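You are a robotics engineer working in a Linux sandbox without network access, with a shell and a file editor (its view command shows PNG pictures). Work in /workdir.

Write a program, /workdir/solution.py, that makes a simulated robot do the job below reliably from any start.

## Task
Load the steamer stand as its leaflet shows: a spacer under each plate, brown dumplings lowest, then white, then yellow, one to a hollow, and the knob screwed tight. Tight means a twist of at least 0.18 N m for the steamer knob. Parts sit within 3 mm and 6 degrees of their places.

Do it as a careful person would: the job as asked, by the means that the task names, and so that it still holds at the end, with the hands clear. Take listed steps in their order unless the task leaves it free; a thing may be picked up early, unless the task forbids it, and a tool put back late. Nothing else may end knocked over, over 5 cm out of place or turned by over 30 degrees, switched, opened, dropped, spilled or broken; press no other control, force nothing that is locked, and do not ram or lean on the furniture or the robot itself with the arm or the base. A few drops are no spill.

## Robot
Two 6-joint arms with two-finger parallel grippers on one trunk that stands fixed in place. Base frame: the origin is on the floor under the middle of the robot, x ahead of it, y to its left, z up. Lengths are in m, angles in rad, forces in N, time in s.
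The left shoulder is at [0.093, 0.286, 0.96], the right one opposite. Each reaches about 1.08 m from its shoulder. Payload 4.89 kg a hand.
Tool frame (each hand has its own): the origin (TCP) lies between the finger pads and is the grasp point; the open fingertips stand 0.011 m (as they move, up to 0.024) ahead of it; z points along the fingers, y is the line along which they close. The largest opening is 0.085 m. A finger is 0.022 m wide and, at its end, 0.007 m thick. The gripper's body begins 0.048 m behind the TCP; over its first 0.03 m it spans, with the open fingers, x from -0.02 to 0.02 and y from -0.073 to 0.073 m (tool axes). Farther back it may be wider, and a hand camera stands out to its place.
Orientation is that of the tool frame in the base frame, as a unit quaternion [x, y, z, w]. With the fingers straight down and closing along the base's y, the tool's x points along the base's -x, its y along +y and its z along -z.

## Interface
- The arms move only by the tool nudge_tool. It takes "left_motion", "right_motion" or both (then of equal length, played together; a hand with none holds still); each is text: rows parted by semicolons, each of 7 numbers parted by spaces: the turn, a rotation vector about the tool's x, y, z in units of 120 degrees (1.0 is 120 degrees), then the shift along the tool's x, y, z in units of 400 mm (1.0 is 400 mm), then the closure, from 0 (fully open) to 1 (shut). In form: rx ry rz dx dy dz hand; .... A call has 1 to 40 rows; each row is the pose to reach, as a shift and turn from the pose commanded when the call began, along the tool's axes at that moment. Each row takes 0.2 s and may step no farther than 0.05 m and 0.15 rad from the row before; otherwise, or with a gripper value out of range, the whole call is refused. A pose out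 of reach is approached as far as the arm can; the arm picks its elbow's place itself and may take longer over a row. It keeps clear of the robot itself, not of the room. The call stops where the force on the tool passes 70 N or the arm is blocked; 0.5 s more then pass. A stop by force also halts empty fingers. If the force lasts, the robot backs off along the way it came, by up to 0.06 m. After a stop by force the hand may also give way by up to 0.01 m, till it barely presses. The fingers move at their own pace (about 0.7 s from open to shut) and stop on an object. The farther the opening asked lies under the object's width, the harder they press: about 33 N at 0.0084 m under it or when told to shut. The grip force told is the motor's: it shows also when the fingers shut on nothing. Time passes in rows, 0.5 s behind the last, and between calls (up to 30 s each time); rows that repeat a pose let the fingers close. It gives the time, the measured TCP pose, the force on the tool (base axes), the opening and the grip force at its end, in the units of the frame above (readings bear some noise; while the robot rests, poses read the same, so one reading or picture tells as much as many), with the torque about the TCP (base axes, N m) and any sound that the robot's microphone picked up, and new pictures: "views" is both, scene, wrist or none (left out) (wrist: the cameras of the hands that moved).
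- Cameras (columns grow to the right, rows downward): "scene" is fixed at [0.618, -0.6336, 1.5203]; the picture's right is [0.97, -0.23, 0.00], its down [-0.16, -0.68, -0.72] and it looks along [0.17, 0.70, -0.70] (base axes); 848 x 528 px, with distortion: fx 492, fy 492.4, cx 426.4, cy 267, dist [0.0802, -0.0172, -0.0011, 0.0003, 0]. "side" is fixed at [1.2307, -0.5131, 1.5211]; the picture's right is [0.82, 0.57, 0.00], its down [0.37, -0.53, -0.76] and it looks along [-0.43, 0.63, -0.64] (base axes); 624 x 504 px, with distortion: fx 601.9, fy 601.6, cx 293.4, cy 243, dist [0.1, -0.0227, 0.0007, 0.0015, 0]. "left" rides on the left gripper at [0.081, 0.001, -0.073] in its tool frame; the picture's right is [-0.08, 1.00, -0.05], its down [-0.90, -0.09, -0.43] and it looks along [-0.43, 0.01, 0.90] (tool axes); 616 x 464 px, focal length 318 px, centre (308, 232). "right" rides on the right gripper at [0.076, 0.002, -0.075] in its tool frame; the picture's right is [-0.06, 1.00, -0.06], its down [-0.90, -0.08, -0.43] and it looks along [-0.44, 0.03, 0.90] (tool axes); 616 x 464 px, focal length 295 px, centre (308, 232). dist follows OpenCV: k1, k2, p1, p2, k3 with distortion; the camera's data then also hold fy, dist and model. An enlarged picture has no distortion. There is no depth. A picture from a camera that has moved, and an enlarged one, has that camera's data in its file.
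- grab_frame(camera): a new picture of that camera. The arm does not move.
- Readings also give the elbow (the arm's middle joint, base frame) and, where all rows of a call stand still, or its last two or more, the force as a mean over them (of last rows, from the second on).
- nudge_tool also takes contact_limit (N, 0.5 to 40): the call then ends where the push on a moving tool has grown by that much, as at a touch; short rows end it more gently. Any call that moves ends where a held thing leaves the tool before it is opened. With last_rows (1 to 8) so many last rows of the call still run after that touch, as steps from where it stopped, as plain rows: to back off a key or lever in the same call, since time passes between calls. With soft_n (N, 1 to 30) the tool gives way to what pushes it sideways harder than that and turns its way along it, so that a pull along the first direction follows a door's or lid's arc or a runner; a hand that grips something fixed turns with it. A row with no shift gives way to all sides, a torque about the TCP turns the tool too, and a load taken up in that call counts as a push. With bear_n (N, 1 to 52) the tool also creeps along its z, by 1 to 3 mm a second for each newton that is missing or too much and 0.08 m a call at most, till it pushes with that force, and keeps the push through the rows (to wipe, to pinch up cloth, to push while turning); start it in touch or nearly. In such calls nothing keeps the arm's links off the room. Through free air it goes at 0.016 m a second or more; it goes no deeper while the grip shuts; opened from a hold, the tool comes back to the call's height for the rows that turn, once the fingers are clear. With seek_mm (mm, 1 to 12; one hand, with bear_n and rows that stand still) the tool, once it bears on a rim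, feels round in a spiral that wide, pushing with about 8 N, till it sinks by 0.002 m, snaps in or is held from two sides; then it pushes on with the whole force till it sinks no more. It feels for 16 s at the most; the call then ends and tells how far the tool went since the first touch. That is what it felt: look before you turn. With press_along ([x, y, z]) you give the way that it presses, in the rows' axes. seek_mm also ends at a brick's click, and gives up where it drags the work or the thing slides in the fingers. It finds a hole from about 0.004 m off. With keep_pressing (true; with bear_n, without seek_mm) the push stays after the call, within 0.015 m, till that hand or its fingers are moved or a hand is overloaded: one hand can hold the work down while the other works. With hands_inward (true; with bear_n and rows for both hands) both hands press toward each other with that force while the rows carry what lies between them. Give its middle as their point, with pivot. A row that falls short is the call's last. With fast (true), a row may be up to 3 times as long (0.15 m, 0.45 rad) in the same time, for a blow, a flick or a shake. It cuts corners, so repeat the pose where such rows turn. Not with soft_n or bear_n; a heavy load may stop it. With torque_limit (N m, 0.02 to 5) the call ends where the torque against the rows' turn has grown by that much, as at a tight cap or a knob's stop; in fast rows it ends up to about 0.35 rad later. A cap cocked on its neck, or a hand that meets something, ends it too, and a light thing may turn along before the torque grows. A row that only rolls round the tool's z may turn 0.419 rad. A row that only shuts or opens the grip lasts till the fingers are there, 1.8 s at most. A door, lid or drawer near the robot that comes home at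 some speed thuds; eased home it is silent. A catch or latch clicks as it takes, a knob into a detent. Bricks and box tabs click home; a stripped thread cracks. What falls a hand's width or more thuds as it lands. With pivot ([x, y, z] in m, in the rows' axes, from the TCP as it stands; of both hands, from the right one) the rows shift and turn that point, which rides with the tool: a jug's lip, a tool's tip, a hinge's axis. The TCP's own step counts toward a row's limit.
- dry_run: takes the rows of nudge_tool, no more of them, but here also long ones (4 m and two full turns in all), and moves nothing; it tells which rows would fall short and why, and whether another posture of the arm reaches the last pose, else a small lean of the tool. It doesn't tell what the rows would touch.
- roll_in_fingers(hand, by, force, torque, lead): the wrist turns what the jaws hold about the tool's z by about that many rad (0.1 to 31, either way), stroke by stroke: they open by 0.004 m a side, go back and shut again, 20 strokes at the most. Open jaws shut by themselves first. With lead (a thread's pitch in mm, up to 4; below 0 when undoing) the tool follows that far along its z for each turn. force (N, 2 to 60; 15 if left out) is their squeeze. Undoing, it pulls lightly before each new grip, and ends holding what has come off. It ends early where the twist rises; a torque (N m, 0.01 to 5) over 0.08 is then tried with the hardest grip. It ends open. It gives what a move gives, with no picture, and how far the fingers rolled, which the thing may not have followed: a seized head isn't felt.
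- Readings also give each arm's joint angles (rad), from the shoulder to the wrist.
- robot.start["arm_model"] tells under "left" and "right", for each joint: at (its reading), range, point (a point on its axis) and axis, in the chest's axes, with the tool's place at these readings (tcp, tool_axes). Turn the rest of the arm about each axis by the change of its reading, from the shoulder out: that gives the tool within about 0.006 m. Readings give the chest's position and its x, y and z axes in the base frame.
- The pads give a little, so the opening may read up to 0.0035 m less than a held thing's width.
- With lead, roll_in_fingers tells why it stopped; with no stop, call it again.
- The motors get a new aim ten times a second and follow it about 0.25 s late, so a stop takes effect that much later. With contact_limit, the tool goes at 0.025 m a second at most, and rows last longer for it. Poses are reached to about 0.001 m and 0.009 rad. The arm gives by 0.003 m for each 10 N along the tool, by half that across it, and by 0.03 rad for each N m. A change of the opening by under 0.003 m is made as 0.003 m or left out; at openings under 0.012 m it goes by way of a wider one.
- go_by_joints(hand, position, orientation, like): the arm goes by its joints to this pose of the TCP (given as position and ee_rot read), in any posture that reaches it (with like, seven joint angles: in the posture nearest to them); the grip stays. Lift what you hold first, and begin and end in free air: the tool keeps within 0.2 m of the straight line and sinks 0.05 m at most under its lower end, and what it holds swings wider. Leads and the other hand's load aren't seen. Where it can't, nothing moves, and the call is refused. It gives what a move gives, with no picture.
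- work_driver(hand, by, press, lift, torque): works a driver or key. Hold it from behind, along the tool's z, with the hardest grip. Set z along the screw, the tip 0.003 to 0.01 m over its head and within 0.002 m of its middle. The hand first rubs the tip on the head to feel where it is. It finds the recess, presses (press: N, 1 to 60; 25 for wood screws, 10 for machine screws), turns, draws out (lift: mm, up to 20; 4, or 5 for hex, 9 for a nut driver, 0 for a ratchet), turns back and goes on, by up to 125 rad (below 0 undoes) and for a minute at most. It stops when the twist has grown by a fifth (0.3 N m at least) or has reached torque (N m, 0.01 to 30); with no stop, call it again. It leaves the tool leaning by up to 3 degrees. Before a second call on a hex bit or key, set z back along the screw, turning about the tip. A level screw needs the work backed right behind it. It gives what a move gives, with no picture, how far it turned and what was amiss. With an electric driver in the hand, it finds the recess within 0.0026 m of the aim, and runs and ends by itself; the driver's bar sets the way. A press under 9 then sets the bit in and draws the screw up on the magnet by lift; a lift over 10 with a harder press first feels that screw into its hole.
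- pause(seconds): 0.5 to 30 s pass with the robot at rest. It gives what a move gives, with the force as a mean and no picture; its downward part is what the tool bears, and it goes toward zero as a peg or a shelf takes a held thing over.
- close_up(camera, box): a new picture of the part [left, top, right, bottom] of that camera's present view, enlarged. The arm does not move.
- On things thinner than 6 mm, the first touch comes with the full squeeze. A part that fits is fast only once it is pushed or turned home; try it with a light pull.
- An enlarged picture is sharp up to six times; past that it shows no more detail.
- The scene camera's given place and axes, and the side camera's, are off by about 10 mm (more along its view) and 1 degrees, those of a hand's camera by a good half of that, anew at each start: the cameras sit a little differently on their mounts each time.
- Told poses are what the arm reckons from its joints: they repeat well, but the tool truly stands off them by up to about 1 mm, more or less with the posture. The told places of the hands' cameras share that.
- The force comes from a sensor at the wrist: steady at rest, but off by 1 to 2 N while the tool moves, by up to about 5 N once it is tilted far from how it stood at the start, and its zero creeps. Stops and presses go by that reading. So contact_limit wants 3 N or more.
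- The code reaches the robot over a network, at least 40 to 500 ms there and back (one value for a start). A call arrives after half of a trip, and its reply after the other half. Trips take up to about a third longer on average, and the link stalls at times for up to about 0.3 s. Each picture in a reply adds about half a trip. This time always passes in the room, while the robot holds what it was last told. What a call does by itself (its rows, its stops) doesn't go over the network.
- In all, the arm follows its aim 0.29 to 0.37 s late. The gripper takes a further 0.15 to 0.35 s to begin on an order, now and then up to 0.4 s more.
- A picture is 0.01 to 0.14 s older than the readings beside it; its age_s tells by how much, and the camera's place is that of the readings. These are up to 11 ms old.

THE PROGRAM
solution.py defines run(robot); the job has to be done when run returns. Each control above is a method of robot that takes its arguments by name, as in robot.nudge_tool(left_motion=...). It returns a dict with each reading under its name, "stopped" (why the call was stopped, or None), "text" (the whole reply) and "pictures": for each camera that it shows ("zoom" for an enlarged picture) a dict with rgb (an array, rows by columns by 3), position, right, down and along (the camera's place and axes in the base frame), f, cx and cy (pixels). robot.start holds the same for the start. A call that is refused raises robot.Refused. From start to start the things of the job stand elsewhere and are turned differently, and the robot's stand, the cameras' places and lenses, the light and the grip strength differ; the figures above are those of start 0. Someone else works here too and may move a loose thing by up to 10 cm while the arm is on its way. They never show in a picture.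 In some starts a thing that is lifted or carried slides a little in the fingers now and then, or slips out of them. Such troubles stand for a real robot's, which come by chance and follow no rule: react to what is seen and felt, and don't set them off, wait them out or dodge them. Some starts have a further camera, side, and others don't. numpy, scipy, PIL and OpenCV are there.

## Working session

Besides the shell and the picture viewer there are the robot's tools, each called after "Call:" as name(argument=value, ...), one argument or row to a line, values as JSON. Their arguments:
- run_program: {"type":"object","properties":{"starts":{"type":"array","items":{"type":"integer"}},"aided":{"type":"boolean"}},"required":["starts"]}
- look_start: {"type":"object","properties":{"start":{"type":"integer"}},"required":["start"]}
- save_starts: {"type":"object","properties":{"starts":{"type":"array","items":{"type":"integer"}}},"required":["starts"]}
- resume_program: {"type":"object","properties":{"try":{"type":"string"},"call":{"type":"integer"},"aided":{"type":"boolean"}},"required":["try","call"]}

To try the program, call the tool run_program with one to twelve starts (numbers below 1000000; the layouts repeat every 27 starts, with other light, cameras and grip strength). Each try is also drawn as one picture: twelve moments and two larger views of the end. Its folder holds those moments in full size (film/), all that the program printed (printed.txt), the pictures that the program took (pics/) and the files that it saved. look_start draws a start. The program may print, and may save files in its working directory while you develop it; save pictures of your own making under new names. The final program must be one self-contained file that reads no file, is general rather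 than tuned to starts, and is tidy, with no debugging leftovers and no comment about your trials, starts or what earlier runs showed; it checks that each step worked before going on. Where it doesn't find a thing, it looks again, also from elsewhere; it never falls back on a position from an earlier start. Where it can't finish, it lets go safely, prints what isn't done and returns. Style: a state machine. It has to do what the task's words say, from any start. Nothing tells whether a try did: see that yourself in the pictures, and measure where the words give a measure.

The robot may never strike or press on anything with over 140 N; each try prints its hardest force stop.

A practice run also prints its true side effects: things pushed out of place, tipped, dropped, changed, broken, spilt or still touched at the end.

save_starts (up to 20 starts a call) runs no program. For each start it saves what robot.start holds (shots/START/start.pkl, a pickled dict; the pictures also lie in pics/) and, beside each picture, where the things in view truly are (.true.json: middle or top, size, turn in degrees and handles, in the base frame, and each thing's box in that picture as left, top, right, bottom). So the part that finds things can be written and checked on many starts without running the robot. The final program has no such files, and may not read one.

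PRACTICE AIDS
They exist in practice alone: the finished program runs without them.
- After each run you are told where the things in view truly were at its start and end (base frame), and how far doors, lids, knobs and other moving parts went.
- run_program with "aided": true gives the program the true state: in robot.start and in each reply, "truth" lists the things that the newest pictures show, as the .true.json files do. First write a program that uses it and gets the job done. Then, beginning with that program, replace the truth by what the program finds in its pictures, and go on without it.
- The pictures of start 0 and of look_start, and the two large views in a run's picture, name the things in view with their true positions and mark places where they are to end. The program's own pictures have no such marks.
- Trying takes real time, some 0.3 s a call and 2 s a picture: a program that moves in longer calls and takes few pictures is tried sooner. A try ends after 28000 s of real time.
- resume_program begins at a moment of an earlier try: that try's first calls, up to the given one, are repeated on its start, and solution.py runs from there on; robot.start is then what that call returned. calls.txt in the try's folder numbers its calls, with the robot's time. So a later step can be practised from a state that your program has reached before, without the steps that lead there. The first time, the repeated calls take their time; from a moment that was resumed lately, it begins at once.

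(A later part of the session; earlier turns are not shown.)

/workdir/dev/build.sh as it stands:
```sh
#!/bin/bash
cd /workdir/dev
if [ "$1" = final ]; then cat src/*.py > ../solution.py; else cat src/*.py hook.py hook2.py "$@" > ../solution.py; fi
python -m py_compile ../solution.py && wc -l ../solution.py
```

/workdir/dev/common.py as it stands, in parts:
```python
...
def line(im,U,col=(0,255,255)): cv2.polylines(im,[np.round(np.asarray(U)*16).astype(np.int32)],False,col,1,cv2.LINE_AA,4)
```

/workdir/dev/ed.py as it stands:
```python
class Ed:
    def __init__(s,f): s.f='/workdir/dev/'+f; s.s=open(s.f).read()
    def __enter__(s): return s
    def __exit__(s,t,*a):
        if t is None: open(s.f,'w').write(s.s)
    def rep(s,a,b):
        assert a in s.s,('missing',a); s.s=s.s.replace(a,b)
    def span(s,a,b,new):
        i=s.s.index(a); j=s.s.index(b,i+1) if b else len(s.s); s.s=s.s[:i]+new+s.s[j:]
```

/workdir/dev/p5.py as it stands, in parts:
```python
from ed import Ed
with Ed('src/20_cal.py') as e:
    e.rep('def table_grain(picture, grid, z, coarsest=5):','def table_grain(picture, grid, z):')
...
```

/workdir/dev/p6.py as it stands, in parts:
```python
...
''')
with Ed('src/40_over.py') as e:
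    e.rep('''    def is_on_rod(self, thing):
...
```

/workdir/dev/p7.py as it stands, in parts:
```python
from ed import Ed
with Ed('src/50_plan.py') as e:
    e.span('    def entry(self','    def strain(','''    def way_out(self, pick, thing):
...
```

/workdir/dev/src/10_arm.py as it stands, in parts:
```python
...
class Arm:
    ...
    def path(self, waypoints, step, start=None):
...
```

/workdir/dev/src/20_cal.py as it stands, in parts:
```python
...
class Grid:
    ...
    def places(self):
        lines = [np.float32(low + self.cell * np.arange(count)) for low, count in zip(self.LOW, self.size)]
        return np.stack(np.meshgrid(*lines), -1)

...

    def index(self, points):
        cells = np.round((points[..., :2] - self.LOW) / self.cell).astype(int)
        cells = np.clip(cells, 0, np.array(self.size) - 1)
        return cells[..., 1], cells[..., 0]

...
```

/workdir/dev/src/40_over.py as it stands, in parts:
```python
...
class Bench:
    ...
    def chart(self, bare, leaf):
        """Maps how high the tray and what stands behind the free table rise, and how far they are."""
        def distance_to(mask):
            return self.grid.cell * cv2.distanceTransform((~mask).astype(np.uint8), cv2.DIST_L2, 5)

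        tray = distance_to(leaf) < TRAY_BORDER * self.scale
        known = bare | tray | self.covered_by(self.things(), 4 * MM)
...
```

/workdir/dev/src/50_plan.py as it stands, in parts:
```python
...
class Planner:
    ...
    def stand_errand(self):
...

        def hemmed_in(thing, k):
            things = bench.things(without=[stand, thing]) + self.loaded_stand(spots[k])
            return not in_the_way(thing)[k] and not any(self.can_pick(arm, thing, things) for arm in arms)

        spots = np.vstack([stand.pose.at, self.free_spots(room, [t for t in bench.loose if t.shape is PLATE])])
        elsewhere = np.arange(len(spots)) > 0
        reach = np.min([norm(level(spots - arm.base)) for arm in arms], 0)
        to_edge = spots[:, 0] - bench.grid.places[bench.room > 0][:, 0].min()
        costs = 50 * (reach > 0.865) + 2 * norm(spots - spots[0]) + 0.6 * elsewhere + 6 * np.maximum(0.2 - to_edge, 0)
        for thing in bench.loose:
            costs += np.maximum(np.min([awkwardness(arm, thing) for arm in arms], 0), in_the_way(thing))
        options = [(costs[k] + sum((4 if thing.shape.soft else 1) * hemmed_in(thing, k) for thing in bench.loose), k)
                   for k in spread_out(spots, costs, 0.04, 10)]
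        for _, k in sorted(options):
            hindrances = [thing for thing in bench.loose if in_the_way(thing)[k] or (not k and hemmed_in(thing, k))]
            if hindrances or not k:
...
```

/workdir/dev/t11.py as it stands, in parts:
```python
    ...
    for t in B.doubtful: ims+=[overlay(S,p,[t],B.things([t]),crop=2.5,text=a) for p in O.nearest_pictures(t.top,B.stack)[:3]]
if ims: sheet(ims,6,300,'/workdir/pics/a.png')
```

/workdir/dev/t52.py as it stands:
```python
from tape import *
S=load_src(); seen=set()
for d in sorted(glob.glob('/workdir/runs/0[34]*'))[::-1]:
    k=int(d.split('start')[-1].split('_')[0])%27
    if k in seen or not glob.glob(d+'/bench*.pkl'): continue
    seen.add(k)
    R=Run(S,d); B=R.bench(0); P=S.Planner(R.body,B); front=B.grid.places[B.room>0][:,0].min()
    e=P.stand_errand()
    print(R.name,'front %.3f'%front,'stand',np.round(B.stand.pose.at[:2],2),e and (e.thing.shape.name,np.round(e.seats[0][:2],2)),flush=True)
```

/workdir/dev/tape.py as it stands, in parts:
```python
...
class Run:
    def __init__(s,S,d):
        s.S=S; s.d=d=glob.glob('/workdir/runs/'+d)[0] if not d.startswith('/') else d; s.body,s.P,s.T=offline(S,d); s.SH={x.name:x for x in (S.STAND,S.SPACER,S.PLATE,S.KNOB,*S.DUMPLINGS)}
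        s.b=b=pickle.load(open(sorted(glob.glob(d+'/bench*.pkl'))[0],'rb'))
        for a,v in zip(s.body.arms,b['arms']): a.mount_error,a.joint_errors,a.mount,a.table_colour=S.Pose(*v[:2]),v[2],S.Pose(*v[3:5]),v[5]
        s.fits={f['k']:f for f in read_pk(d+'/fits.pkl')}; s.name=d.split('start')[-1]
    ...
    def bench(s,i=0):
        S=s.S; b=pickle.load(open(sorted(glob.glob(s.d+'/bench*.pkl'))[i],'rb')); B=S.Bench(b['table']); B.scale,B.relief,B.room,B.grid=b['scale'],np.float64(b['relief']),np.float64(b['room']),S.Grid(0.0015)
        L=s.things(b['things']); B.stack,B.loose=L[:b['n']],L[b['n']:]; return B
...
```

```bash
cd /workdir/dev; cat > t53.py <<'EOF'
from tape import *
ims=[]; seen=set()
for d in sorted(glob.glob('/workdir/runs/'+sys.argv[1]))[::-1]:
    k=int(d.split('start')[-1].split('_')[0])
    if k in seen or not glob.glob(d+'/bench*.pkl'): continue
    seen.add(k); b=pickle.load(open(sorted(glob.glob(d+'/bench*.pkl'))[0],'rb')); r=np.float32(b['room'])
    im=np.dstack([(r>0)*120,(r>0.035)*160,(r>0.09)*255]).astype(np.uint8).copy()
    for n,a,x,s in b['things']: cv2.circle(im,(int((a[0]-0.42)/0.0015),int((a[1]+0.95)/0.0015)),50 if n in('stand','plate') else 10,(0,0,255),2)
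    cv2.line(im,(120,0),(120,1300),(255,255,255),1)
    im=cv2.resize(im,None,fx=0.3,fy=0.3,interpolation=cv2.INTER_AREA); cv2.putText(im,str(k),(4,16),0,0.5,(255,255,255),1); ims.append(im)
ims=ims[:24]; ims+=[ims[0]*0]*(-len(ims)%8)
cv2.imwrite('/workdir/pics/a.png',np.vstack([np.hstack(ims[i:i+8]) for i in range(0,len(ims),8)]))
EOF
python t53.py '0[34]*'
```

```text
(no output)
```

View /workdir/pics/a.png

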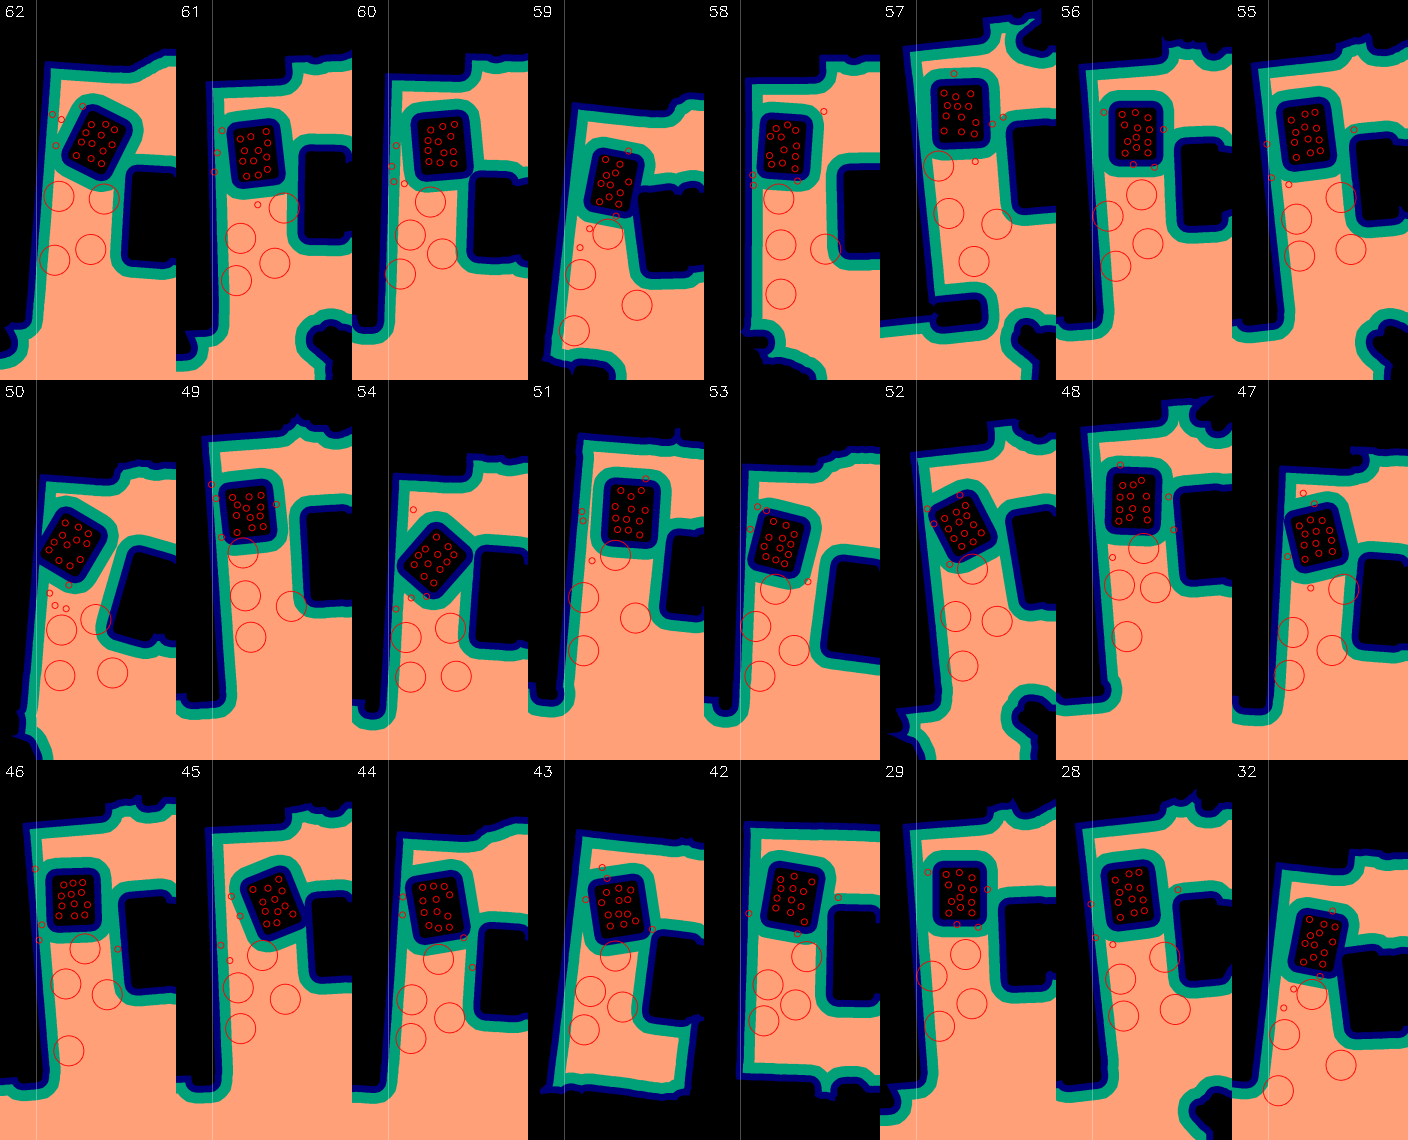

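```bash
cd /workdir/dev; cat > /tmp/e.py <<'EOF'
import sys; sys.path.insert(0,'/workdir/dev')
from ed import *
with Ed('src/20_cal.py') as e:
    e.rep('''    def index(self, points):
''','''    def distance_to(self, mask):
        return self.cell * cv2.distanceTransform((~mask).astype(np.uint8), cv2.DIST_L2, 5)

    def index(self, points):
''')
with Ed('src/40_over.py') as e:
    e.rep('''        def distance_to(mask):
            return self.grid.cell * cv2.distanceTransform((~mask).astype(np.uint8), cv2.DIST_L2, 5)

''','''        distance_to = self.grid.distance_to
''')
with Ed('src/50_plan.py') as e:
    e.rep('spots[:, 0] - bench.grid.places[bench.room > 0][:, 0].min()','bench.grid.distance_to(bench.room < 0)[bench.grid.index(spots)]')
EOF
python /tmp/e.py; sed -i "s/'front %.3f'%front/'edge %.2f'%B.grid.distance_to(B.room<0)[B.grid.index(e.seats[0] if e and e.thing is B.stand else B.stand.pose.at)]/" t52.py; python t52.py
```

```text
62 edge 0.13 stand [0.94 0.04] ('stand', array([ 0.77, -0.51]))
61 edge 0.11 stand [0.96 0.09] ('stand', array([0.7 , 0.05]))
60 edge 0.19 stand [0.81 0.06] ('stand', array([0.76, 0.05]))
59 edge 0.21 stand [0.82 0.22] ('stand', array([0.79, 0.27]))
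58 edge 0.16 stand [0.79 0.05] ('stand', array([0.79, 0.  ]))
57 edge 0.12 stand [ 0.71 -0.12] ('knob', array([ 0.62, -0.27]))
56 edge 0.09 stand [0.85 0.02] ('stand', array([ 0.67, -0.04]))
55 edge 0.10 stand [0.96 0.04] ('spacer', array([0.64, 0.02]))
50 edge 0.18 stand [0.9  0.25] ('stand', array([0.85, 0.14]))
49 edge 0.17 stand [ 0.75 -0.08] None
54 edge 0.20 stand [0.91 0.29] ('stand', array([0.85, 0.24]))
51 edge 0.10 stand [ 0.86 -0.07] ('stand', array([ 0.73, -0.15]))
53 edge 0.15 stand [0.78 0.1 ] ('stand', array([0.74, 0.08]))
52 edge 0.10 stand [ 0.88 -0.  ] ('stand', array([0.74, 0.08]))
48 edge 0.23 stand [ 0.86 -0.11] ('stand', array([ 0.83, -0.1 ]))
47 edge 0.09 stand [0.98 0.1 ] ('spacer', array([ 0.7 , -0.12]))
46 edge 0.22 stand [ 0.85 -0.01] ('stand', array([ 0.8 , -0.03]))
45 edge 0.20 stand [0.85 0.03] ('stand', array([0.79, 0.  ]))
44 edge 0.15 stand [0.85 0.05] ('stand', array([0.76, 0.05]))
43 edge 0.17 stand [0.86 0.03] ('stand', array([0.76, 0.05]))
42 edge 0.17 stand [0.93 0.03] ('stand', array([0.77, 0.  ]))
14 edge 0.20 stand [ 0.84 -0.07] ('stand', array([ 0.82, -0.06]))
12 edge 0.21 stand [0.94 0.11] ('stand', array([ 0.8 , -0.03]))
```

```bash
cd /workdir/dev; ./build.sh final; awk 'length>120' ../solution.py
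```

```text
2157 ../solution.py
```

Call:
run_program(
  starts=[63,64,65,66],
)

```text
start 63: the program ran to its end; ended at 1159 s after 676 calls; force stops 0; side effects: none; picture: runs/042_start63/film.png
truly, at the start (base frame, m): steamer stand middle [0.937, -0.051, 0.83], turned 17.0 degrees; spacer tube middle [0.827, -0.132, 0.747], turned -1.0 degrees; steamer plate middle [0.741, 0.097, 0.75], turned -39.0 degrees; jaggery dumpling middle [0.873, -0.459, 0.75], turned -129.0 degrees; jaggery dumpling middle [0.88, -0.354, 0.75], turned -12.0 degrees; jaggery dumpling middle [0.889, -0.402, 0.75], turned -170.0 degrees; jaggery dumpling middle [0.854, -0.303, 0.75], turned 19.0 degrees; spacer tube middle [0.723, -0.386, 0.747], turned -112.0 degrees; steamer plate middle [0.718, 0.3, 0.75], turned -53.0 degrees; rice dumpling middle [0.932, -0.274, 0.755], turned -14.0 degrees; rice dumpling middle [0.82, -0.359, 0.755], turned 2.0 degrees; rice dumpling middle [0.828, -0.419, 0.755], turned -9.0 degrees; rice dumpling middle [0.797, -0.314, 0.755], turned 1.0 degrees; spacer tube middle [0.683, -0.111, 0.747], turned 12.0 degrees; steamer plate middle [0.922, 0.188, 0.75], turned -48.0 degrees; saffron dumpling middle [0.809, -0.477, 0.757], turned 89.0 degrees
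truly, at the end (base frame, m): steamer stand middle [0.815, -0.061, 0.83], turned 18.0 degrees; spacer tube middle [0.816, -0.061, 0.813], turned -4.0 degrees; steamer plate middle [0.815, -0.061, 0.84], turned -76.0 degrees; jaggery dumpling middle [0.806, -0.018, 0.785], turned -101.0 degrees; jaggery dumpling middle [0.773, -0.072, 0.785], turned 91.0 degrees; jaggery dumpling middle [0.824, -0.103, 0.785], turned -97.0 degrees; jaggery dumpling middle [0.858, -0.051, 0.785], turned -117.0 degrees; spacer tube middle [0.816, -0.061, 0.759], turned -94.0 degrees; steamer plate middle [0.815, -0.061, 0.786], turned -77.0 degrees; rice dumpling middle [0.827, -0.103, 0.844], turned 45.0 degrees; rice dumpling middle [0.773, -0.071, 0.844], turned 46.0 degrees; rice dumpling middle [0.86, -0.051, 0.844], turned 20.0 degrees; rice dumpling middle [0.805, -0.019, 0.844], turned 60.0 degrees; spacer tube middle [0.816, -0.061, 0.868], turned 10.0 degrees; steamer plate middle [0.815, -0.061, 0.895], turned -77.0 degrees; saffron dumpling middle [0.858, -0.051, 0.901], turned 115.0 degrees
Done: the stand is loaded and the knob is tight.

start 64: the program ran to its end; ended at 1186 s after 742 calls; force stops 0; side effects: none; picture: runs/042_start64/film.png
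truly, at the start (base frame, m): steamer stand middle [0.963, -0.04, 0.845], turned 60.0 degrees; spacer tube middle [0.646, -0.406, 0.759], turned -120.0 degrees; steamer plate middle [0.727, 0.085, 0.762], turned -66.0 degrees; jaggery dumpling middle [0.815, -0.267, 0.762], turned -28.0 degrees; jaggery dumpling middle [0.77, -0.381, 0.762], turned 124.0 degrees; jaggery dumpling middle [0.93, -0.301, 0.762], turned 95.0 degrees; jaggery dumpling middle [0.751, -0.437, 0.762], turned 78.0 degrees; spacer tube middle [0.681, -0.471, 0.759], turned 37.0 degrees; steamer plate middle [0.754, 0.275, 0.762], turned -62.0 degrees; rice dumpling middle [0.776, -0.319, 0.767], turned -33.0 degrees; rice dumpling middle [0.861, -0.337, 0.767], turned 127.0 degrees; rice dumpling middle [0.903, -0.362, 0.767], turned -88.0 degrees; rice dumpling middle [0.811, -0.444, 0.767], turned -98.0 degrees; spacer tube middle [0.969, -0.198, 0.759], turned 124.0 degrees; steamer plate middle [0.949, 0.2, 0.762], turned -49.0 degrees; saffron dumpling middle [0.864, -0.273, 0.769], turned 143.0 degrees
truly, at the end (base frame, m): steamer stand middle [0.799, -0.076, 0.845], turned 65.0 degrees; spacer tube middle [0.799, -0.076, 0.771], turned -92.0 degrees; steamer plate middle [0.799, -0.075, 0.855], turned -90.0 degrees; jaggery dumpling middle [0.799, -0.12, 0.798], turned -14.0 degrees; jaggery dumpling middle [0.753, -0.076, 0.798], turned -176.0 degrees; jaggery dumpling middle [0.799, -0.031, 0.798], turned 52.0 degrees; jaggery dumpling middle [0.844, -0.077, 0.798], turned 138.0 degrees; spacer tube middle [0.799, -0.076, 0.827], turned 69.0 degrees; steamer plate middle [0.799, -0.076, 0.799], turned -90.0 degrees; rice dumpling middle [0.798, -0.032, 0.859], turned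 27.0 degrees; rice dumpling middle [0.755, -0.076, 0.859], turned 142.0 degrees; rice dumpling middle [0.799, -0.12, 0.859], turned -72.0 degrees; rice dumpling middle [0.845, -0.075, 0.859], turned -157.0 degrees; spacer tube middle [0.799, -0.075, 0.883], turned 123.0 degrees; steamer plate middle [0.799, -0.075, 0.911], turned -90.0 degrees; saffron dumpling middle [0.8, -0.032, 0.917], turned 112.0 degrees
grasp: the plate is not between the fingers
Done: the stand is loaded and the knob is tight.

start 65: the program ran to its end; ended at 1337 s after 800 calls; force stops 0; side effects: none; picture: runs/042_start65/film.png
truly, at the start (base frame, m): steamer stand middle [0.856, 0.005, 0.833], turned -90.0 degrees; spacer tube middle [0.712, -0.326, 0.744], turned -80.0 degrees; steamer plate middle [0.698, 0.177, 0.747], turned -59.0 degrees; jaggery dumpling middle [0.855, -0.204, 0.747], turned 178.0 degrees; jaggery dumpling middle [0.839, -0.263, 0.747], turned 36.0 degrees; jaggery dumpling middle [0.855, -0.325, 0.747], turned 171.0 degrees; jaggery dumpling middle [0.838, -0.384, 0.747], turned -175.0 degrees; spacer tube middle [0.647, -0.432, 0.744], turned 68.0 degrees; steamer plate middle [0.76, 0.399, 0.747], turned -63.0 degrees; rice dumpling middle [0.915, -0.198, 0.752], turned 41.0 degrees; rice dumpling middle [0.923, -0.275, 0.752], turned 79.0 degrees; rice dumpling middle [0.914, -0.337, 0.752], turned 154.0 degrees; rice dumpling middle [0.889, -0.385, 0.752], turned -74.0 degrees; spacer tube middle [0.713, -0.054, 0.744], turned -83.0 degrees; steamer plate middle [0.888, 0.261, 0.747], turned -51.0 degrees; saffron dumpling middle [0.966, -0.212, 0.754], turned -174.0 degrees
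truly, at the end (base frame, m): steamer stand middle [0.771, 0.002, 0.833], turned -112.0 degrees; spacer tube middle [0.771, 0.002, 0.815], turned -83.0 degrees; steamer plate middle [0.771, 0.002, 0.786], turned -95.0 degrees; jaggery dumpling middle [0.818, -0.003, 0.785], turned 159.0 degrees; jaggery dumpling middle [0.724, 0.007, 0.785], turned 76.0 degrees; jaggery dumpling middle [0.775, 0.05, 0.785], turned -166.0 degrees; jaggery dumpling middle [0.766, -0.044, 0.785], turned -134.0 degrees; spacer tube middle [0.771, 0.002, 0.757], turned 75.0 degrees; steamer plate middle [0.771, 0.002, 0.844], turned -94.0 degrees; rice dumpling middle [0.726, 0.006, 0.848], turned 37.0 degrees; rice dumpling middle [0.818, -0.002, 0.848], turned 75.0 degrees; rice dumpling middle [0.767, -0.045, 0.848], turned 178.0 degrees; rice dumpling middle [0.774, 0.05, 0.848], turned -35.0 degrees; spacer tube middle [0.771, 0.002, 0.873], turned -113.0 degrees; steamer plate middle [0.771, 0.002, 0.902], turned -95.0 degrees; saffron dumpling middle [0.767, -0.043, 0.909], turned -88.0 degrees
approach: the plate is not where it was
carry: the plate is not in the fingers
lift: the spacer is not in the fingers
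Done: the stand is loaded and the knob is tight.

start 66: the program ran to its end; ended at 1196 s after 683 calls; force stops 0; side effects: none; picture: runs/042_start66/film.png
truly, at the start (base frame, m): steamer stand middle [0.941, 0.113, 0.827], turned 139.0 degrees; spacer tube middle [0.642, -0.039, 0.749], turned -57.0 degrees; steamer plate middle [0.728, 0.141, 0.752], turned -16.0 degrees; jaggery dumpling middle [0.748, -0.315, 0.752], turned -70.0 degrees; jaggery dumpling middle [0.679, -0.25, 0.752], turned 93.0 degrees; jaggery dumpling middle [0.66, -0.201, 0.752], turned 33.0 degrees; jaggery dumpling middle [0.727, -0.25, 0.752], turned -20.0 degrees; spacer tube middle [0.895, -0.471, 0.749], turned 174.0 degrees; steamer plate middle [0.749, 0.38, 0.752], turned -29.0 degrees; rice dumpling middle [0.787, -0.235, 0.756], turned 138.0 degrees; rice dumpling middle [0.707, -0.372, 0.756], turned -136.0 degrees; rice dumpling middle [0.691, -0.308, 0.756], turned 97.0 degrees; rice dumpling middle [0.81, -0.307, 0.756], turned -4.0 degrees; spacer tube middle [0.664, 0.042, 0.749], turned -157.0 degrees; steamer plate middle [1.035, 0.308, 0.752], turned -74.0 degrees; saffron dumpling middle [0.742, -0.197, 0.759], turned 24.0 degrees
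truly, at the end (base frame, m): steamer stand middle [0.799, -0.03, 0.827], turned 49.0 degrees; spacer tube middle [0.799, -0.03, 0.76], turned -121.0 degrees; steamer plate middle [0.799, -0.03, 0.836], turned -135.0 degrees; jaggery dumpling middle [0.828, -0.058, 0.784], turned -157.0 degrees; jaggery dumpling middle [0.827, 0.0, 0.784], turned 108.0 degrees; jaggery dumpling middle [0.77, -0.001, 0.784], turned -71.0 degrees; jaggery dumpling middle [0.77, -0.059, 0.784], turned -139.0 degrees; spacer tube middle [0.799, -0.03, 0.861], turned 129.0 degrees; steamer plate middle [0.799, -0.03, 0.785], turned -134.0 degrees; rice dumpling middle [0.828, -0.002, 0.839], turned 33.0 degrees; rice dumpling middle [0.77, -0.002, 0.839], turned 165.0 degrees; rice dumpling middle [0.828, -0.058, 0.839], turned 38.0 degrees; rice dumpling middle [0.77, -0.06, 0.839], turned -95.0 degrees; spacer tube middle [0.799, -0.03, 0.811], turned 128.0 degrees; steamer plate middle [0.799, -0.03, 0.887], turned -135.0 degrees; saffron dumpling middle [0.771, -0.002, 0.892], turned -51.0 degrees
Done: the stand is loaded and the knob is tight.
```

View /workdir/runs/042_start65/film.png

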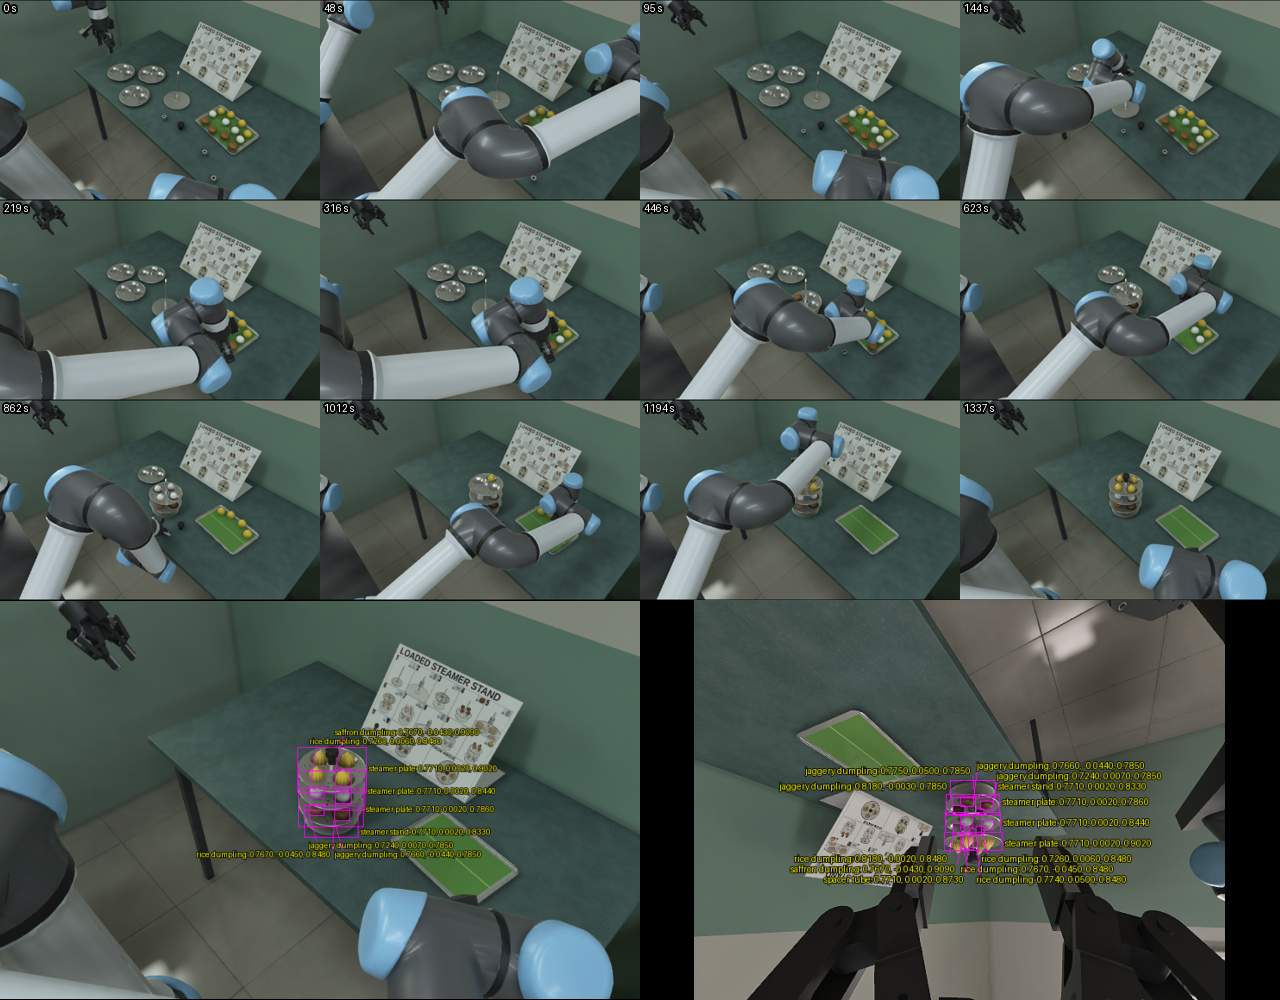

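```bash
cd /workdir; ls runs/042_start65 runs/042_start65/film; tail -25 runs/042_start65/calls.txt | cut -c1-200
```

```text
runs/042_start65:
calls.txt
film
film.png
pics
printed.txt
solution.py

runs/042_start65/film:
00_0s.png
01_48s.png
02_95s.png
03_144s.png
04_219s.png
05_316s.png
06_446s.png
07_623s.png
08_862s.png
09_1012s.png
10_1194s.png
11_1337s.png
776 1120.2 s nudge_tool
777 1120.3 s close_up
778 1120.4 s close_up
779 1120.6 s close_up
780 1120.7 s close_up
781 1124.2 s nudge_tool
782 1194.1 s roll_in_fingers
783 1261.9 s roll_in_fingers
784 1301.0 s roll_in_fingers
785 1301.1 s close_up
786 1301.2 s close_up
787 1303.0 s nudge_tool
788 1305.2 s nudge_tool
789 1315.5 s nudge_tool
790 1317.2 s nudge_tool
791 1319.7 s nudge_tool
792 1321.9 s nudge_tool
793 1327.8 s nudge_tool
794 1329.5 s nudge_tool
795 1331.2 s nudge_tool
796 1331.2 s close_up
797 1331.3 s close_up
798 1331.9 s close_up
799 1332.0 s close_up
800 1337.0 s nudge_tool
```

Call:
run_program(
  starts=[67,68,69,70,71,72,73,74],
)

```text
start 67: the program ran to its end; ended at 1226 s after 686 calls; force stops 0; side effects: none; picture: runs/043_start67/film.png
truly, at the start (base frame, m): steamer stand middle [0.947, -0.03, 0.838], turned -98.0 degrees; spacer tube middle [0.932, -0.298, 0.75], turned 178.0 degrees; steamer plate middle [0.701, 0.197, 0.754], turned -51.0 degrees; jaggery dumpling middle [0.857, -0.243, 0.753], turned 30.0 degrees; jaggery dumpling middle [0.812, -0.388, 0.753], turned -115.0 degrees; jaggery dumpling middle [0.854, -0.188, 0.753], turned 138.0 degrees; jaggery dumpling middle [0.746, -0.398, 0.753], turned 5.0 degrees; spacer tube middle [0.634, 0.03, 0.75], turned -170.0 degrees; steamer plate middle [0.912, 0.448, 0.754], turned 13.0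 degrees; rice dumpling middle [0.866, -0.379, 0.758], turned 165.0 degrees; rice dumpling middle [0.789, -0.2, 0.758], turned -74.0 degrees; rice dumpling middle [0.79, -0.326, 0.758], turned 93.0 degrees; rice dumpling middle [0.729, -0.345, 0.758], turned -54.0 degrees; spacer tube middle [0.601, -0.339, 0.75], turned -178.0 degrees; steamer plate middle [0.946, 0.198, 0.754], turned -77.0 degrees; saffron dumpling middle [0.728, -0.276, 0.761], turned -149.0 degrees
truly, at the end (base frame, m): steamer stand middle [0.799, -0.03, 0.838], turned -106.0 degrees; spacer tube middle [0.799, -0.03, 0.878], turned -173.0 degrees; steamer plate middle [0.799, -0.03, 0.792], turned -64.0 degrees; jaggery dumpling middle [0.84, -0.01, 0.791], turned -33.0 degrees; jaggery dumpling middle [0.757, -0.051, 0.791], turned -118.0 degrees; jaggery dumpling middle [0.779, 0.011, 0.791], turned 118.0 degrees; jaggery dumpling middle [0.82, -0.072, 0.791], turned 17.0 degrees; steamer plate middle [0.799, -0.03, 0.849], turned -63.0 degrees; rice dumpling middle [0.779, 0.011, 0.853], turned 148.0 degrees; rice dumpling middle [0.84, -0.009, 0.853], turned -63.0 degrees; rice dumpling middle [0.758, -0.05, 0.853], turned 105.0 degrees; rice dumpling middle [0.82, -0.07, 0.853], turned -72.0 degrees; spacer tube middle [0.799, -0.03, 0.763], turned -151.0 degrees; steamer plate middle [0.799, -0.03, 0.906], turned -63.0 degrees; saffron dumpling middle [0.759, -0.049, 0.913], turned -137.0 degrees; saffron dumpling middle [0.84, -0.009, 0.913], turned 159.0 degrees
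Done: the stand is loaded and the knob is tight.

start 68: the program ran to its end; ended at 1184 s after 639 calls; force stops 0; side effects: none; picture: runs/043_start68/film.png
truly, at the start (base frame, m): steamer stand middle [0.835, -0.074, 0.823], turned -110.0 degrees; spacer tube middle [0.717, -0.245, 0.745], turned -4.0 degrees; steamer plate middle [0.782, 0.121, 0.748], turned -47.0 degrees; jaggery dumpling middle [0.822, -0.424, 0.748], turned 150.0 degrees; jaggery dumpling middle [0.777, -0.29, 0.748], turned 74.0 degrees; jaggery dumpling middle [0.864, -0.459, 0.748], turned 87.0 degrees; jaggery dumpling middle [0.832, -0.499, 0.748], turned -94.0 degrees; spacer tube middle [0.929, -0.142, 0.745], turned -123.0 degrees; steamer plate middle [0.801, 0.289, 0.748], turned -35.0 degrees; rice dumpling middle [0.805, -0.38, 0.753], turned 137.0 degrees; rice dumpling middle [0.912, -0.376, 0.753], turned -24.0 degrees; rice dumpling middle [0.926, -0.462, 0.753], turned -70.0 degrees; rice dumpling middle [0.887, -0.269, 0.753], turned 79.0 degrees; spacer tube middle [0.675, -0.213, 0.745], turned -42.0 degrees; steamer plate middle [1.018, 0.165, 0.748], turned -88.0 degrees; saffron dumpling middle [0.828, -0.27, 0.755], turned -61.0 degrees
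truly, at the end (base frame, m): steamer stand middle [0.815, -0.059, 0.823], turned -112.0 degrees; spacer tube middle [0.815, -0.059, 0.807], turned 9.0 degrees; steamer plate middle [0.815, -0.059, 0.833], turned -61.0 degrees; jaggery dumpling middle [0.78, -0.078, 0.781], turned -121.0 degrees; jaggery dumpling middle [0.836, -0.095, 0.781], turned 57.0 degrees; jaggery dumpling middle [0.795, -0.024, 0.781], turned 159.0 degrees; jaggery dumpling middle [0.852, -0.04, 0.781], turned -96.0 degrees; spacer tube middle [0.815, -0.059, 0.858], turned 174.0 degrees; steamer plate middle [0.815, -0.059, 0.782], turned -61.0 degrees; rice dumpling middle [0.778, -0.079, 0.836], turned 151.0 degrees; rice dumpling middle [0.851, -0.04, 0.836], turned -10.0 degrees; rice dumpling middle [0.834, -0.095, 0.836], turned -41.0 degrees; rice dumpling middle [0.795, -0.024, 0.836], turned 78.0 degrees; spacer tube middle [0.815, -0.059, 0.756], turned -46.0 degrees; steamer plate middle [0.815, -0.06, 0.884], turned -144.0 degrees; saffron dumpling middle [0.793, -0.026, 0.89], turned -72.0 degrees
Done: the stand is loaded and the knob is tight.

start 69: the program ran to its end; ended at 1208 s after 666 calls; force stops 0; side effects: none; picture: runs/043_start69/film.png
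truly, at the start (base frame, m): steamer stand middle [0.934, 0.034, 0.842], turned 108.0 degrees; spacer tube middle [0.644, -0.183, 0.76], turned -10.0 degrees; steamer plate middle [0.741, 0.174, 0.763], turned -31.0 degrees; jaggery dumpling middle [0.779, -0.21, 0.763], turned -62.0 degrees; jaggery dumpling middle [0.871, -0.368, 0.763], turned 148.0 degrees; jaggery dumpling middle [0.852, -0.187, 0.763], turned 93.0 degrees; jaggery dumpling middle [0.805, -0.307, 0.763], turned 9.0 degrees; spacer tube middle [0.887, -0.081, 0.76], turned 153.0 degrees; steamer plate middle [0.718, 0.354, 0.763], turned -43.0 degrees; rice dumpling middle [0.922, -0.141, 0.768], turned -36.0 degrees; rice dumpling middle [0.856, -0.25, 0.768], turned -28.0 degrees; rice dumpling middle [0.785, -0.26, 0.768], turned -24.0 degrees; rice dumpling middle [0.803, -0.353, 0.768], turned -105.0 degrees; spacer tube middle [1.092, -0.262, 0.76], turned -27.0 degrees; steamer plate middle [0.878, 0.275, 0.763], turned -28.0 degrees; saffron dumpling middle [0.864, -0.307, 0.77], turned -19.0 degrees
truly, at the end (base frame, m): steamer stand middle [0.771, 0.002, 0.842], turned 56.0 degrees; spacer tube middle [0.771, 0.002, 0.772], turned -47.0 degrees; steamer plate middle [0.771, 0.002, 0.851], turned -126.0 degrees; jaggery dumpling middle [0.796, 0.038, 0.797], turned -97.0 degrees; jaggery dumpling middle [0.746, -0.033, 0.797], turned -126.0 degrees; jaggery dumpling middle [0.736, 0.027, 0.797], turned 102.0 degrees; jaggery dumpling middle [0.806, -0.024, 0.797], turned -145.0 degrees; spacer tube middle [0.771, 0.003, 0.825], turned 74.0 degrees; steamer plate middle [0.771, 0.002, 0.798], turned -126.0 degrees; rice dumpling middle [0.806, -0.023, 0.855], turned -71.0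 degrees; rice dumpling middle [0.736, 0.028, 0.855], turned -49.0 degrees; rice dumpling middle [0.796, 0.038, 0.855], turned -15.0 degrees; rice dumpling middle [0.745, -0.032, 0.855], turned -109.0 degrees; spacer tube middle [0.771, 0.002, 0.878], turned -59.0 degrees; steamer plate middle [0.771, 0.002, 0.905], turned -127.0 degrees; saffron dumpling middle [0.805, -0.024, 0.911], turned -56.0 degrees
Done: the stand is loaded and the knob is tight.

start 70: the program ran to its end; ended at 1067 s after 636 calls; force stops 0; side effects: none; picture: runs/043_start70/film.png
truly, at the start (base frame, m): steamer stand middle [0.858, 0.03, 0.836], turned -2.0 degrees; spacer tube middle [0.71, -0.252, 0.758], turned -43.0 degrees; steamer plate middle [0.733, 0.207, 0.761], turned -27.0 degrees; jaggery dumpling middle [0.813, -0.288, 0.761], turned -92.0 degrees; jaggery dumpling middle [0.821, -0.174, 0.761], turned -100.0 degrees; jaggery dumpling middle [0.789, -0.238, 0.761], turned -172.0 degrees; jaggery dumpling middle [0.899, -0.128, 0.761], turned 140.0 degrees; spacer tube middle [1.043, -0.103, 0.758], turned 59.0 degrees; steamer plate middle [0.701, 0.399, 0.761], turned -71.0 degrees; rice dumpling middle [0.831, -0.12, 0.765], turned -24.0 degrees; rice dumpling middle [0.873, -0.18, 0.765], turned 41.0 degrees; rice dumpling middle [0.919, -0.252, 0.765], turned -9.0 degrees; rice dumpling middle [0.917, -0.18, 0.765], turned 131.0 degrees; spacer tube middle [0.815, -0.359, 0.758], turned -19.0 degrees; steamer plate middle [0.893, 0.285, 0.761], turned -80.0 degrees; saffron dumpling middle [0.873, -0.308, 0.768], turned 15.0 degrees
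truly, at the end (base frame, m): steamer stand middle [0.768, 0.031, 0.836], turned -39.0 degrees; spacer tube middle [0.768, 0.031, 0.769], turned -46.0 degrees; steamer plate middle [0.768, 0.031, 0.845], turned -49.0 degrees; jaggery dumpling middle [0.741, 0.061, 0.793], turned -171.0 degrees; jaggery dumpling middle [0.737, 0.004, 0.793], turned -133.0 degrees; jaggery dumpling middle [0.796, 0.001, 0.793], turned 95.0 degrees; jaggery dumpling middle [0.799, 0.059, 0.793], turned 77.0 degrees; spacer tube middle [0.768, 0.031, 0.87], turned 41.0 degrees; steamer plate middle [0.768, 0.031, 0.794], turned -138.0 degrees; rice dumpling middle [0.795, 0.001, 0.848], turned -58.0 degrees; rice dumpling middle [0.741, 0.062, 0.848], turned 23.0 degrees; rice dumpling middle [0.737, 0.004, 0.848], turned 33.0 degrees; rice dumpling middle [0.798, 0.058, 0.848], turned 143.0 degrees; spacer tube middle [0.768, 0.031, 0.82], turned -7.0 degrees; steamer plate middle [0.768, 0.031, 0.896], turned -137.0 degrees; saffron dumpling middle [0.798, 0.059, 0.901], turned 12.0 degrees
Done: the stand is loaded and the knob is tight.

start 71: the program ran to its end; ended at 1102 s after 655 calls; force stops 0; side effects: none; picture: runs/043_start71/film.png
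truly, at the start (base frame, m): steamer stand middle [0.853, 0.047, 0.852], turned -168.0 degrees; spacer tube middle [0.674, -0.265, 0.763], turned -105.0 degrees; steamer plate middle [0.719, 0.25, 0.766], turned -54.0 degrees; jaggery dumpling middle [0.805, -0.122, 0.765], turned -112.0 degrees; jaggery dumpling middle [0.774, -0.313, 0.766], turned -29.0 degrees; jaggery dumpling middle [0.841, -0.254, 0.765], turned 51.0 degrees; jaggery dumpling middle [0.908, -0.276, 0.765], turned 177.0 degrees; spacer tube middle [0.98, -0.061, 0.763], turned -9.0 degrees; steamer plate middle [0.715, 0.444, 0.766], turned -44.0 degrees; rice dumpling middle [0.853, -0.109, 0.77], turned 57.0 degrees; rice dumpling middle [0.881, -0.317, 0.77], turned 149.0 degrees; rice dumpling middle [0.775, -0.246, 0.77], turned 0.0 degrees; rice dumpling middle [0.9, -0.17, 0.77], turned 91.0 degrees; spacer tube middle [0.672, -0.176, 0.763], turned -17.0 degrees; steamer plate middle [0.908, 0.339, 0.766], turned -27.0 degrees; saffron dumpling middle [0.781, -0.188, 0.773], turned -70.0 degrees
truly, at the end (base frame, m): steamer stand middle [0.758, 0.045, 0.852], turned -166.0 degrees; spacer tube middle [0.758, 0.045, 0.775], turned -82.0 degrees; steamer plate middle [0.758, 0.045, 0.863], turned -98.0 degrees; jaggery dumpling middle [0.805, 0.045, 0.804], turned -97.0 degrees; jaggery dumpling middle [0.759, 0.092, 0.804], turned 16.0 degrees; jaggery dumpling middle [0.71, 0.045, 0.804], turned 95.0 degrees; jaggery dumpling middle [0.758, -0.001, 0.804], turned -153.0 degrees; spacer tube middle [0.758, 0.045, 0.892], turned -5.0 degrees; steamer plate middle [0.758, 0.045, 0.805], turned -91.0 degrees; rice dumpling middle [0.765, 0.092, 0.867], turned 80.0 degrees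; rice dumpling middle [0.805, 0.038, 0.867], turned 173.0 degrees; rice dumpling middle [0.752, -0.001, 0.867], turned 36.0 degrees; rice dumpling middle [0.713, 0.051, 0.867], turned 68.0 degrees; spacer tube middle [0.758, 0.045, 0.834], turned 2.0 degrees; steamer plate middle [0.758, 0.045, 0.921], turned -8.0 degrees; saffron dumpling middle [0.714, 0.051, 0.928], turned -34.0 degrees
Done: the stand is loaded and the knob is tight.

start 72: the program ran to its end; ended at 1109 s after 635 calls; force stops 0; side effects: none; picture: runs/043_start72/film.png
truly, at the start (base frame, m): steamer stand middle [0.852, 0.028, 0.839], turned -97.0 degrees; spacer tube middle [0.741, -0.17, 0.761], turned 89.0 degrees; steamer plate middle [0.732, 0.19, 0.764], turned -51.0 degrees; jaggery dumpling middle [0.93, -0.191, 0.764], turned 131.0 degrees; jaggery dumpling middle [0.932, -0.353, 0.764], turned 26.0 degrees; jaggery dumpling middle [0.914, -0.254, 0.764], turned -129.0 degrees; jaggery dumpling middle [0.925, -0.137, 0.764], turned 151.0 degrees; spacer tube middle [0.689, 0.053, 0.761], turned 180.0 degrees; steamer plate middle [0.744, 0.394, 0.764], turned -48.0 degrees; rice dumpling middle [1.003, -0.18, 0.769], turned 97.0 degrees; rice dumpling middle [0.873, -0.13, 0.769], turned -135.0 degrees; rice dumpling middle [0.854, -0.24, 0.769], turned -28.0 degrees; rice dumpling middle [0.88, -0.309, 0.769], turned -82.0 degrees; spacer tube middle [0.644, -0.024, 0.761], turned -165.0 degrees; steamer plate middle [0.966, 0.247, 0.764], turned 4.0 degrees; saffron dumpling middle [0.804, -0.303, 0.771], turned -29.0 degrees
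truly, at the end (base frame, m): steamer stand middle [0.785, 0.001, 0.839], turned 178.0 degrees; spacer tube middle [0.785, 0.0, 0.823], turned 11.0 degrees; steamer plate middle [0.784, 0.001, 0.848], turned -166.0 degrees; jaggery dumpling middle [0.744, -0.01, 0.796], turned 144.0 degrees; jaggery dumpling middle [0.795, -0.04, 0.796], turned -65.0 degrees; jaggery dumpling middle [0.825, 0.011, 0.796], turned -161.0 degrees; jaggery dumpling middle [0.775, 0.04, 0.796], turned 75.0 degrees; spacer tube middle [0.784, 0.001, 0.873], turned 90.0 degrees; steamer plate middle [0.785, 0.001, 0.797], turned -166.0 degrees; rice dumpling middle [0.825, 0.01, 0.851], turned -23.0 degrees; rice dumpling middle [0.794, -0.038, 0.851], turned 148.0 degrees; rice dumpling middle [0.745, -0.009, 0.851], turned -76.0 degrees; rice dumpling middle [0.774, 0.04, 0.851], turned -143.0 degrees; spacer tube middle [0.784, 0.001, 0.772], turned 107.0 degrees; steamer plate middle [0.785, 0.001, 0.899], turned -77.0 degrees; saffron dumpling middle [0.824, 0.011, 0.904], turned -61.0 degrees
Done: the stand is loaded and the knob is tight.

start 73: the program ran to its end; ended at 1193 s after 683 calls; force stops 0; side effects: none; picture: runs/043_start73/film.png
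truly, at the start (base frame, m): steamer stand middle [0.846, -0.005, 0.846], turned -90.0 degrees; spacer tube middle [0.597, -0.405, 0.76], turned 109.0 degrees; steamer plate middle [0.75, 0.169, 0.763], turned 145.0 degrees; jaggery dumpling middle [0.833, -0.337, 0.764], turned -47.0 degrees; jaggery dumpling middle [0.857, -0.226, 0.764], turned 88.0 degrees; jaggery dumpling middle [0.793, -0.172, 0.764], turned -45.0 degrees; jaggery dumpling middle [0.777, -0.279, 0.764], turned -139.0 degrees; spacer tube middle [1.009, -0.005, 0.76], turned 163.0 degrees; steamer plate middle [0.764, 0.504, 0.763], turned -14.0 degrees; rice dumpling middle [0.786, -0.335, 0.768], turned 175.0 degrees; rice dumpling middle [0.715, -0.171, 0.768], turned 87.0 degrees; rice dumpling middle [0.727, -0.269, 0.768], turned 93.0 degrees; rice dumpling middle [0.843, -0.175, 0.768], turned -89.0 degrees; spacer tube middle [0.616, -0.048, 0.76], turned 51.0 degrees; steamer plate middle [0.956, 0.224, 0.763], turned 47.0 degrees; saffron dumpling middle [0.827, -0.288, 0.771], turned -84.0 degrees
truly, at the end (base frame, m): steamer stand middle [0.799, -0.029, 0.846], turned -81.0 degrees; spacer tube middle [0.8, -0.029, 0.773], turned 132.0 degrees; steamer plate middle [0.799, -0.029, 0.857], turned 134.0 degrees; jaggery dumpling middle [0.831, -0.061, 0.8], turned -2.0 degrees; jaggery dumpling middle [0.831, 0.002, 0.8], turned 116.0 degrees; jaggery dumpling middle [0.767, -0.062, 0.8], turned -76.0 degrees; jaggery dumpling middle [0.768, 0.004, 0.8], turned -78.0 degrees; spacer tube middle [0.799, -0.029, 0.885], turned 177.0 degrees; steamer plate middle [0.799, -0.029, 0.801], turned -45.0 degrees; rice dumpling middle [0.768, -0.061, 0.86], turned -171.0 degrees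; rice dumpling middle [0.831, 0.002, 0.86], turned 132.0 degrees; rice dumpling middle [0.768, 0.003, 0.86], turned 46.0 degrees; rice dumpling middle [0.831, -0.062, 0.86], turned -46.0 degrees; spacer tube middle [0.8, -0.029, 0.829], turned 41.0 degrees; steamer plate middle [0.799, -0.029, 0.913], turned 44.0 degrees; saffron dumpling middle [0.767, 0.002, 0.919], turned -84.0 degrees
Done: the stand is loaded and the knob is tight.

start 74: the program ran to its end; ended at 1161 s after 629 calls; force stops 0; side effects: none; picture: runs/043_start74/film.png
truly, at the start (base frame, m): steamer stand middle [0.978, 0.096, 0.84], turned -76.0 degrees; spacer tube middle [0.776, -0.384, 0.76], turned 159.0 degrees; steamer plate middle [0.725, 0.312, 0.763], turned -47.0 degrees; jaggery dumpling middle [0.812, -0.25, 0.763], turned 82.0 degrees; jaggery dumpling middle [0.84, -0.193, 0.763], turned 157.0 degrees; jaggery dumpling middle [0.785, -0.181, 0.763], turned 10.0 degrees; jaggery dumpling middle [0.838, -0.133, 0.763], turned -39.0 degrees; spacer tube middle [0.814, 0.091, 0.76], turned -103.0 degrees; steamer plate middle [0.705, 0.526, 0.763], turned -52.0 degrees; rice dumpling middle [0.853, -0.083, 0.767], turned -164.0 degrees; rice dumpling middle [0.757, -0.22, 0.767], turned -128.0 degrees; rice dumpling middle [0.78, -0.125, 0.767], turned -149.0 degrees; rice dumpling middle [0.785, -0.055, 0.767], turned -118.0 degrees; spacer tube middle [0.698, -0.066, 0.76], turned -84.0 degrees; steamer plate middle [0.92, 0.402, 0.763], turned -16.0 degrees; saffron dumpling middle [0.921, -0.093, 0.77], turned 124.0 degrees
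truly, at the end (base frame, m): steamer stand middle [0.742, 0.06, 0.84], turned -155.0 degrees; spacer tube middle [0.742, 0.06, 0.824], turned 114.0 degrees; steamer plate middle [0.742, 0.06, 0.85], turned -155.0 degrees; jaggery dumpling middle [0.76, 0.021, 0.796], turned 78.0 degrees; jaggery dumpling middle [0.723, 0.099, 0.796], turned 135.0 degrees; jaggery dumpling middle [0.703, 0.043, 0.796], turned -55.0 degrees; jaggery dumpling middle [0.781, 0.078, 0.796], turned -178.0 degrees; spacer tube middle [0.742, 0.06, 0.771], turned 176.0 degrees; steamer plate middle [0.742, 0.06, 0.797], turned -154.0 degrees; rice dumpling middle [0.704, 0.041, 0.853], turned 116.0 degrees; rice dumpling middle [0.76, 0.022, 0.853], turned -163.0 degrees; rice dumpling middle [0.724, 0.097, 0.853], turned -169.0 degrees; rice dumpling middle [0.78, 0.078, 0.853], turned 133.0 degrees; spacer tube middle [0.741, 0.06, 0.876], turned -155.0 degrees; steamer plate middle [0.742, 0.061, 0.902], turned -64.0 degrees; saffron dumpling middle [0.705, 0.044, 0.908], turned 75.0 degrees
Done: the stand is loaded and the knob is tight.
```

```bash
cd /workdir/dev; cat > fin.py <<'EOF'
import cv2,glob,sys,numpy as np,os,json
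ims=[]
for d in sorted(sum((glob.glob('/workdir/runs/'+a) for a in sys.argv[1:]),[])):
    z=sorted(glob.glob(d+'/pics/*_zoom.png'),key=lambda x:int(os.path.basename(x).split('_')[0]))[-4:]
    for f in z[:2]:
        im=cv2.resize(cv2.imread(f),(308,232),interpolation=cv2.INTER_AREA); cv2.putText(im,d.split('start')[-1],(4,18),0,0.6,(0,255,255),2); ims.append(im)
ims+=[ims[0]*0]*(-len(ims)%6)
cv2.imwrite('/workdir/pics/a.png',np.vstack([np.hstack(ims[i:i+6]) for i in range(0,len(ims),6)]))
EOF
python fin.py '04[23]*'; ls /workdir/pics | head -50
```

```text
a.png
b.png
s0.png
s1.png
s2.png
```

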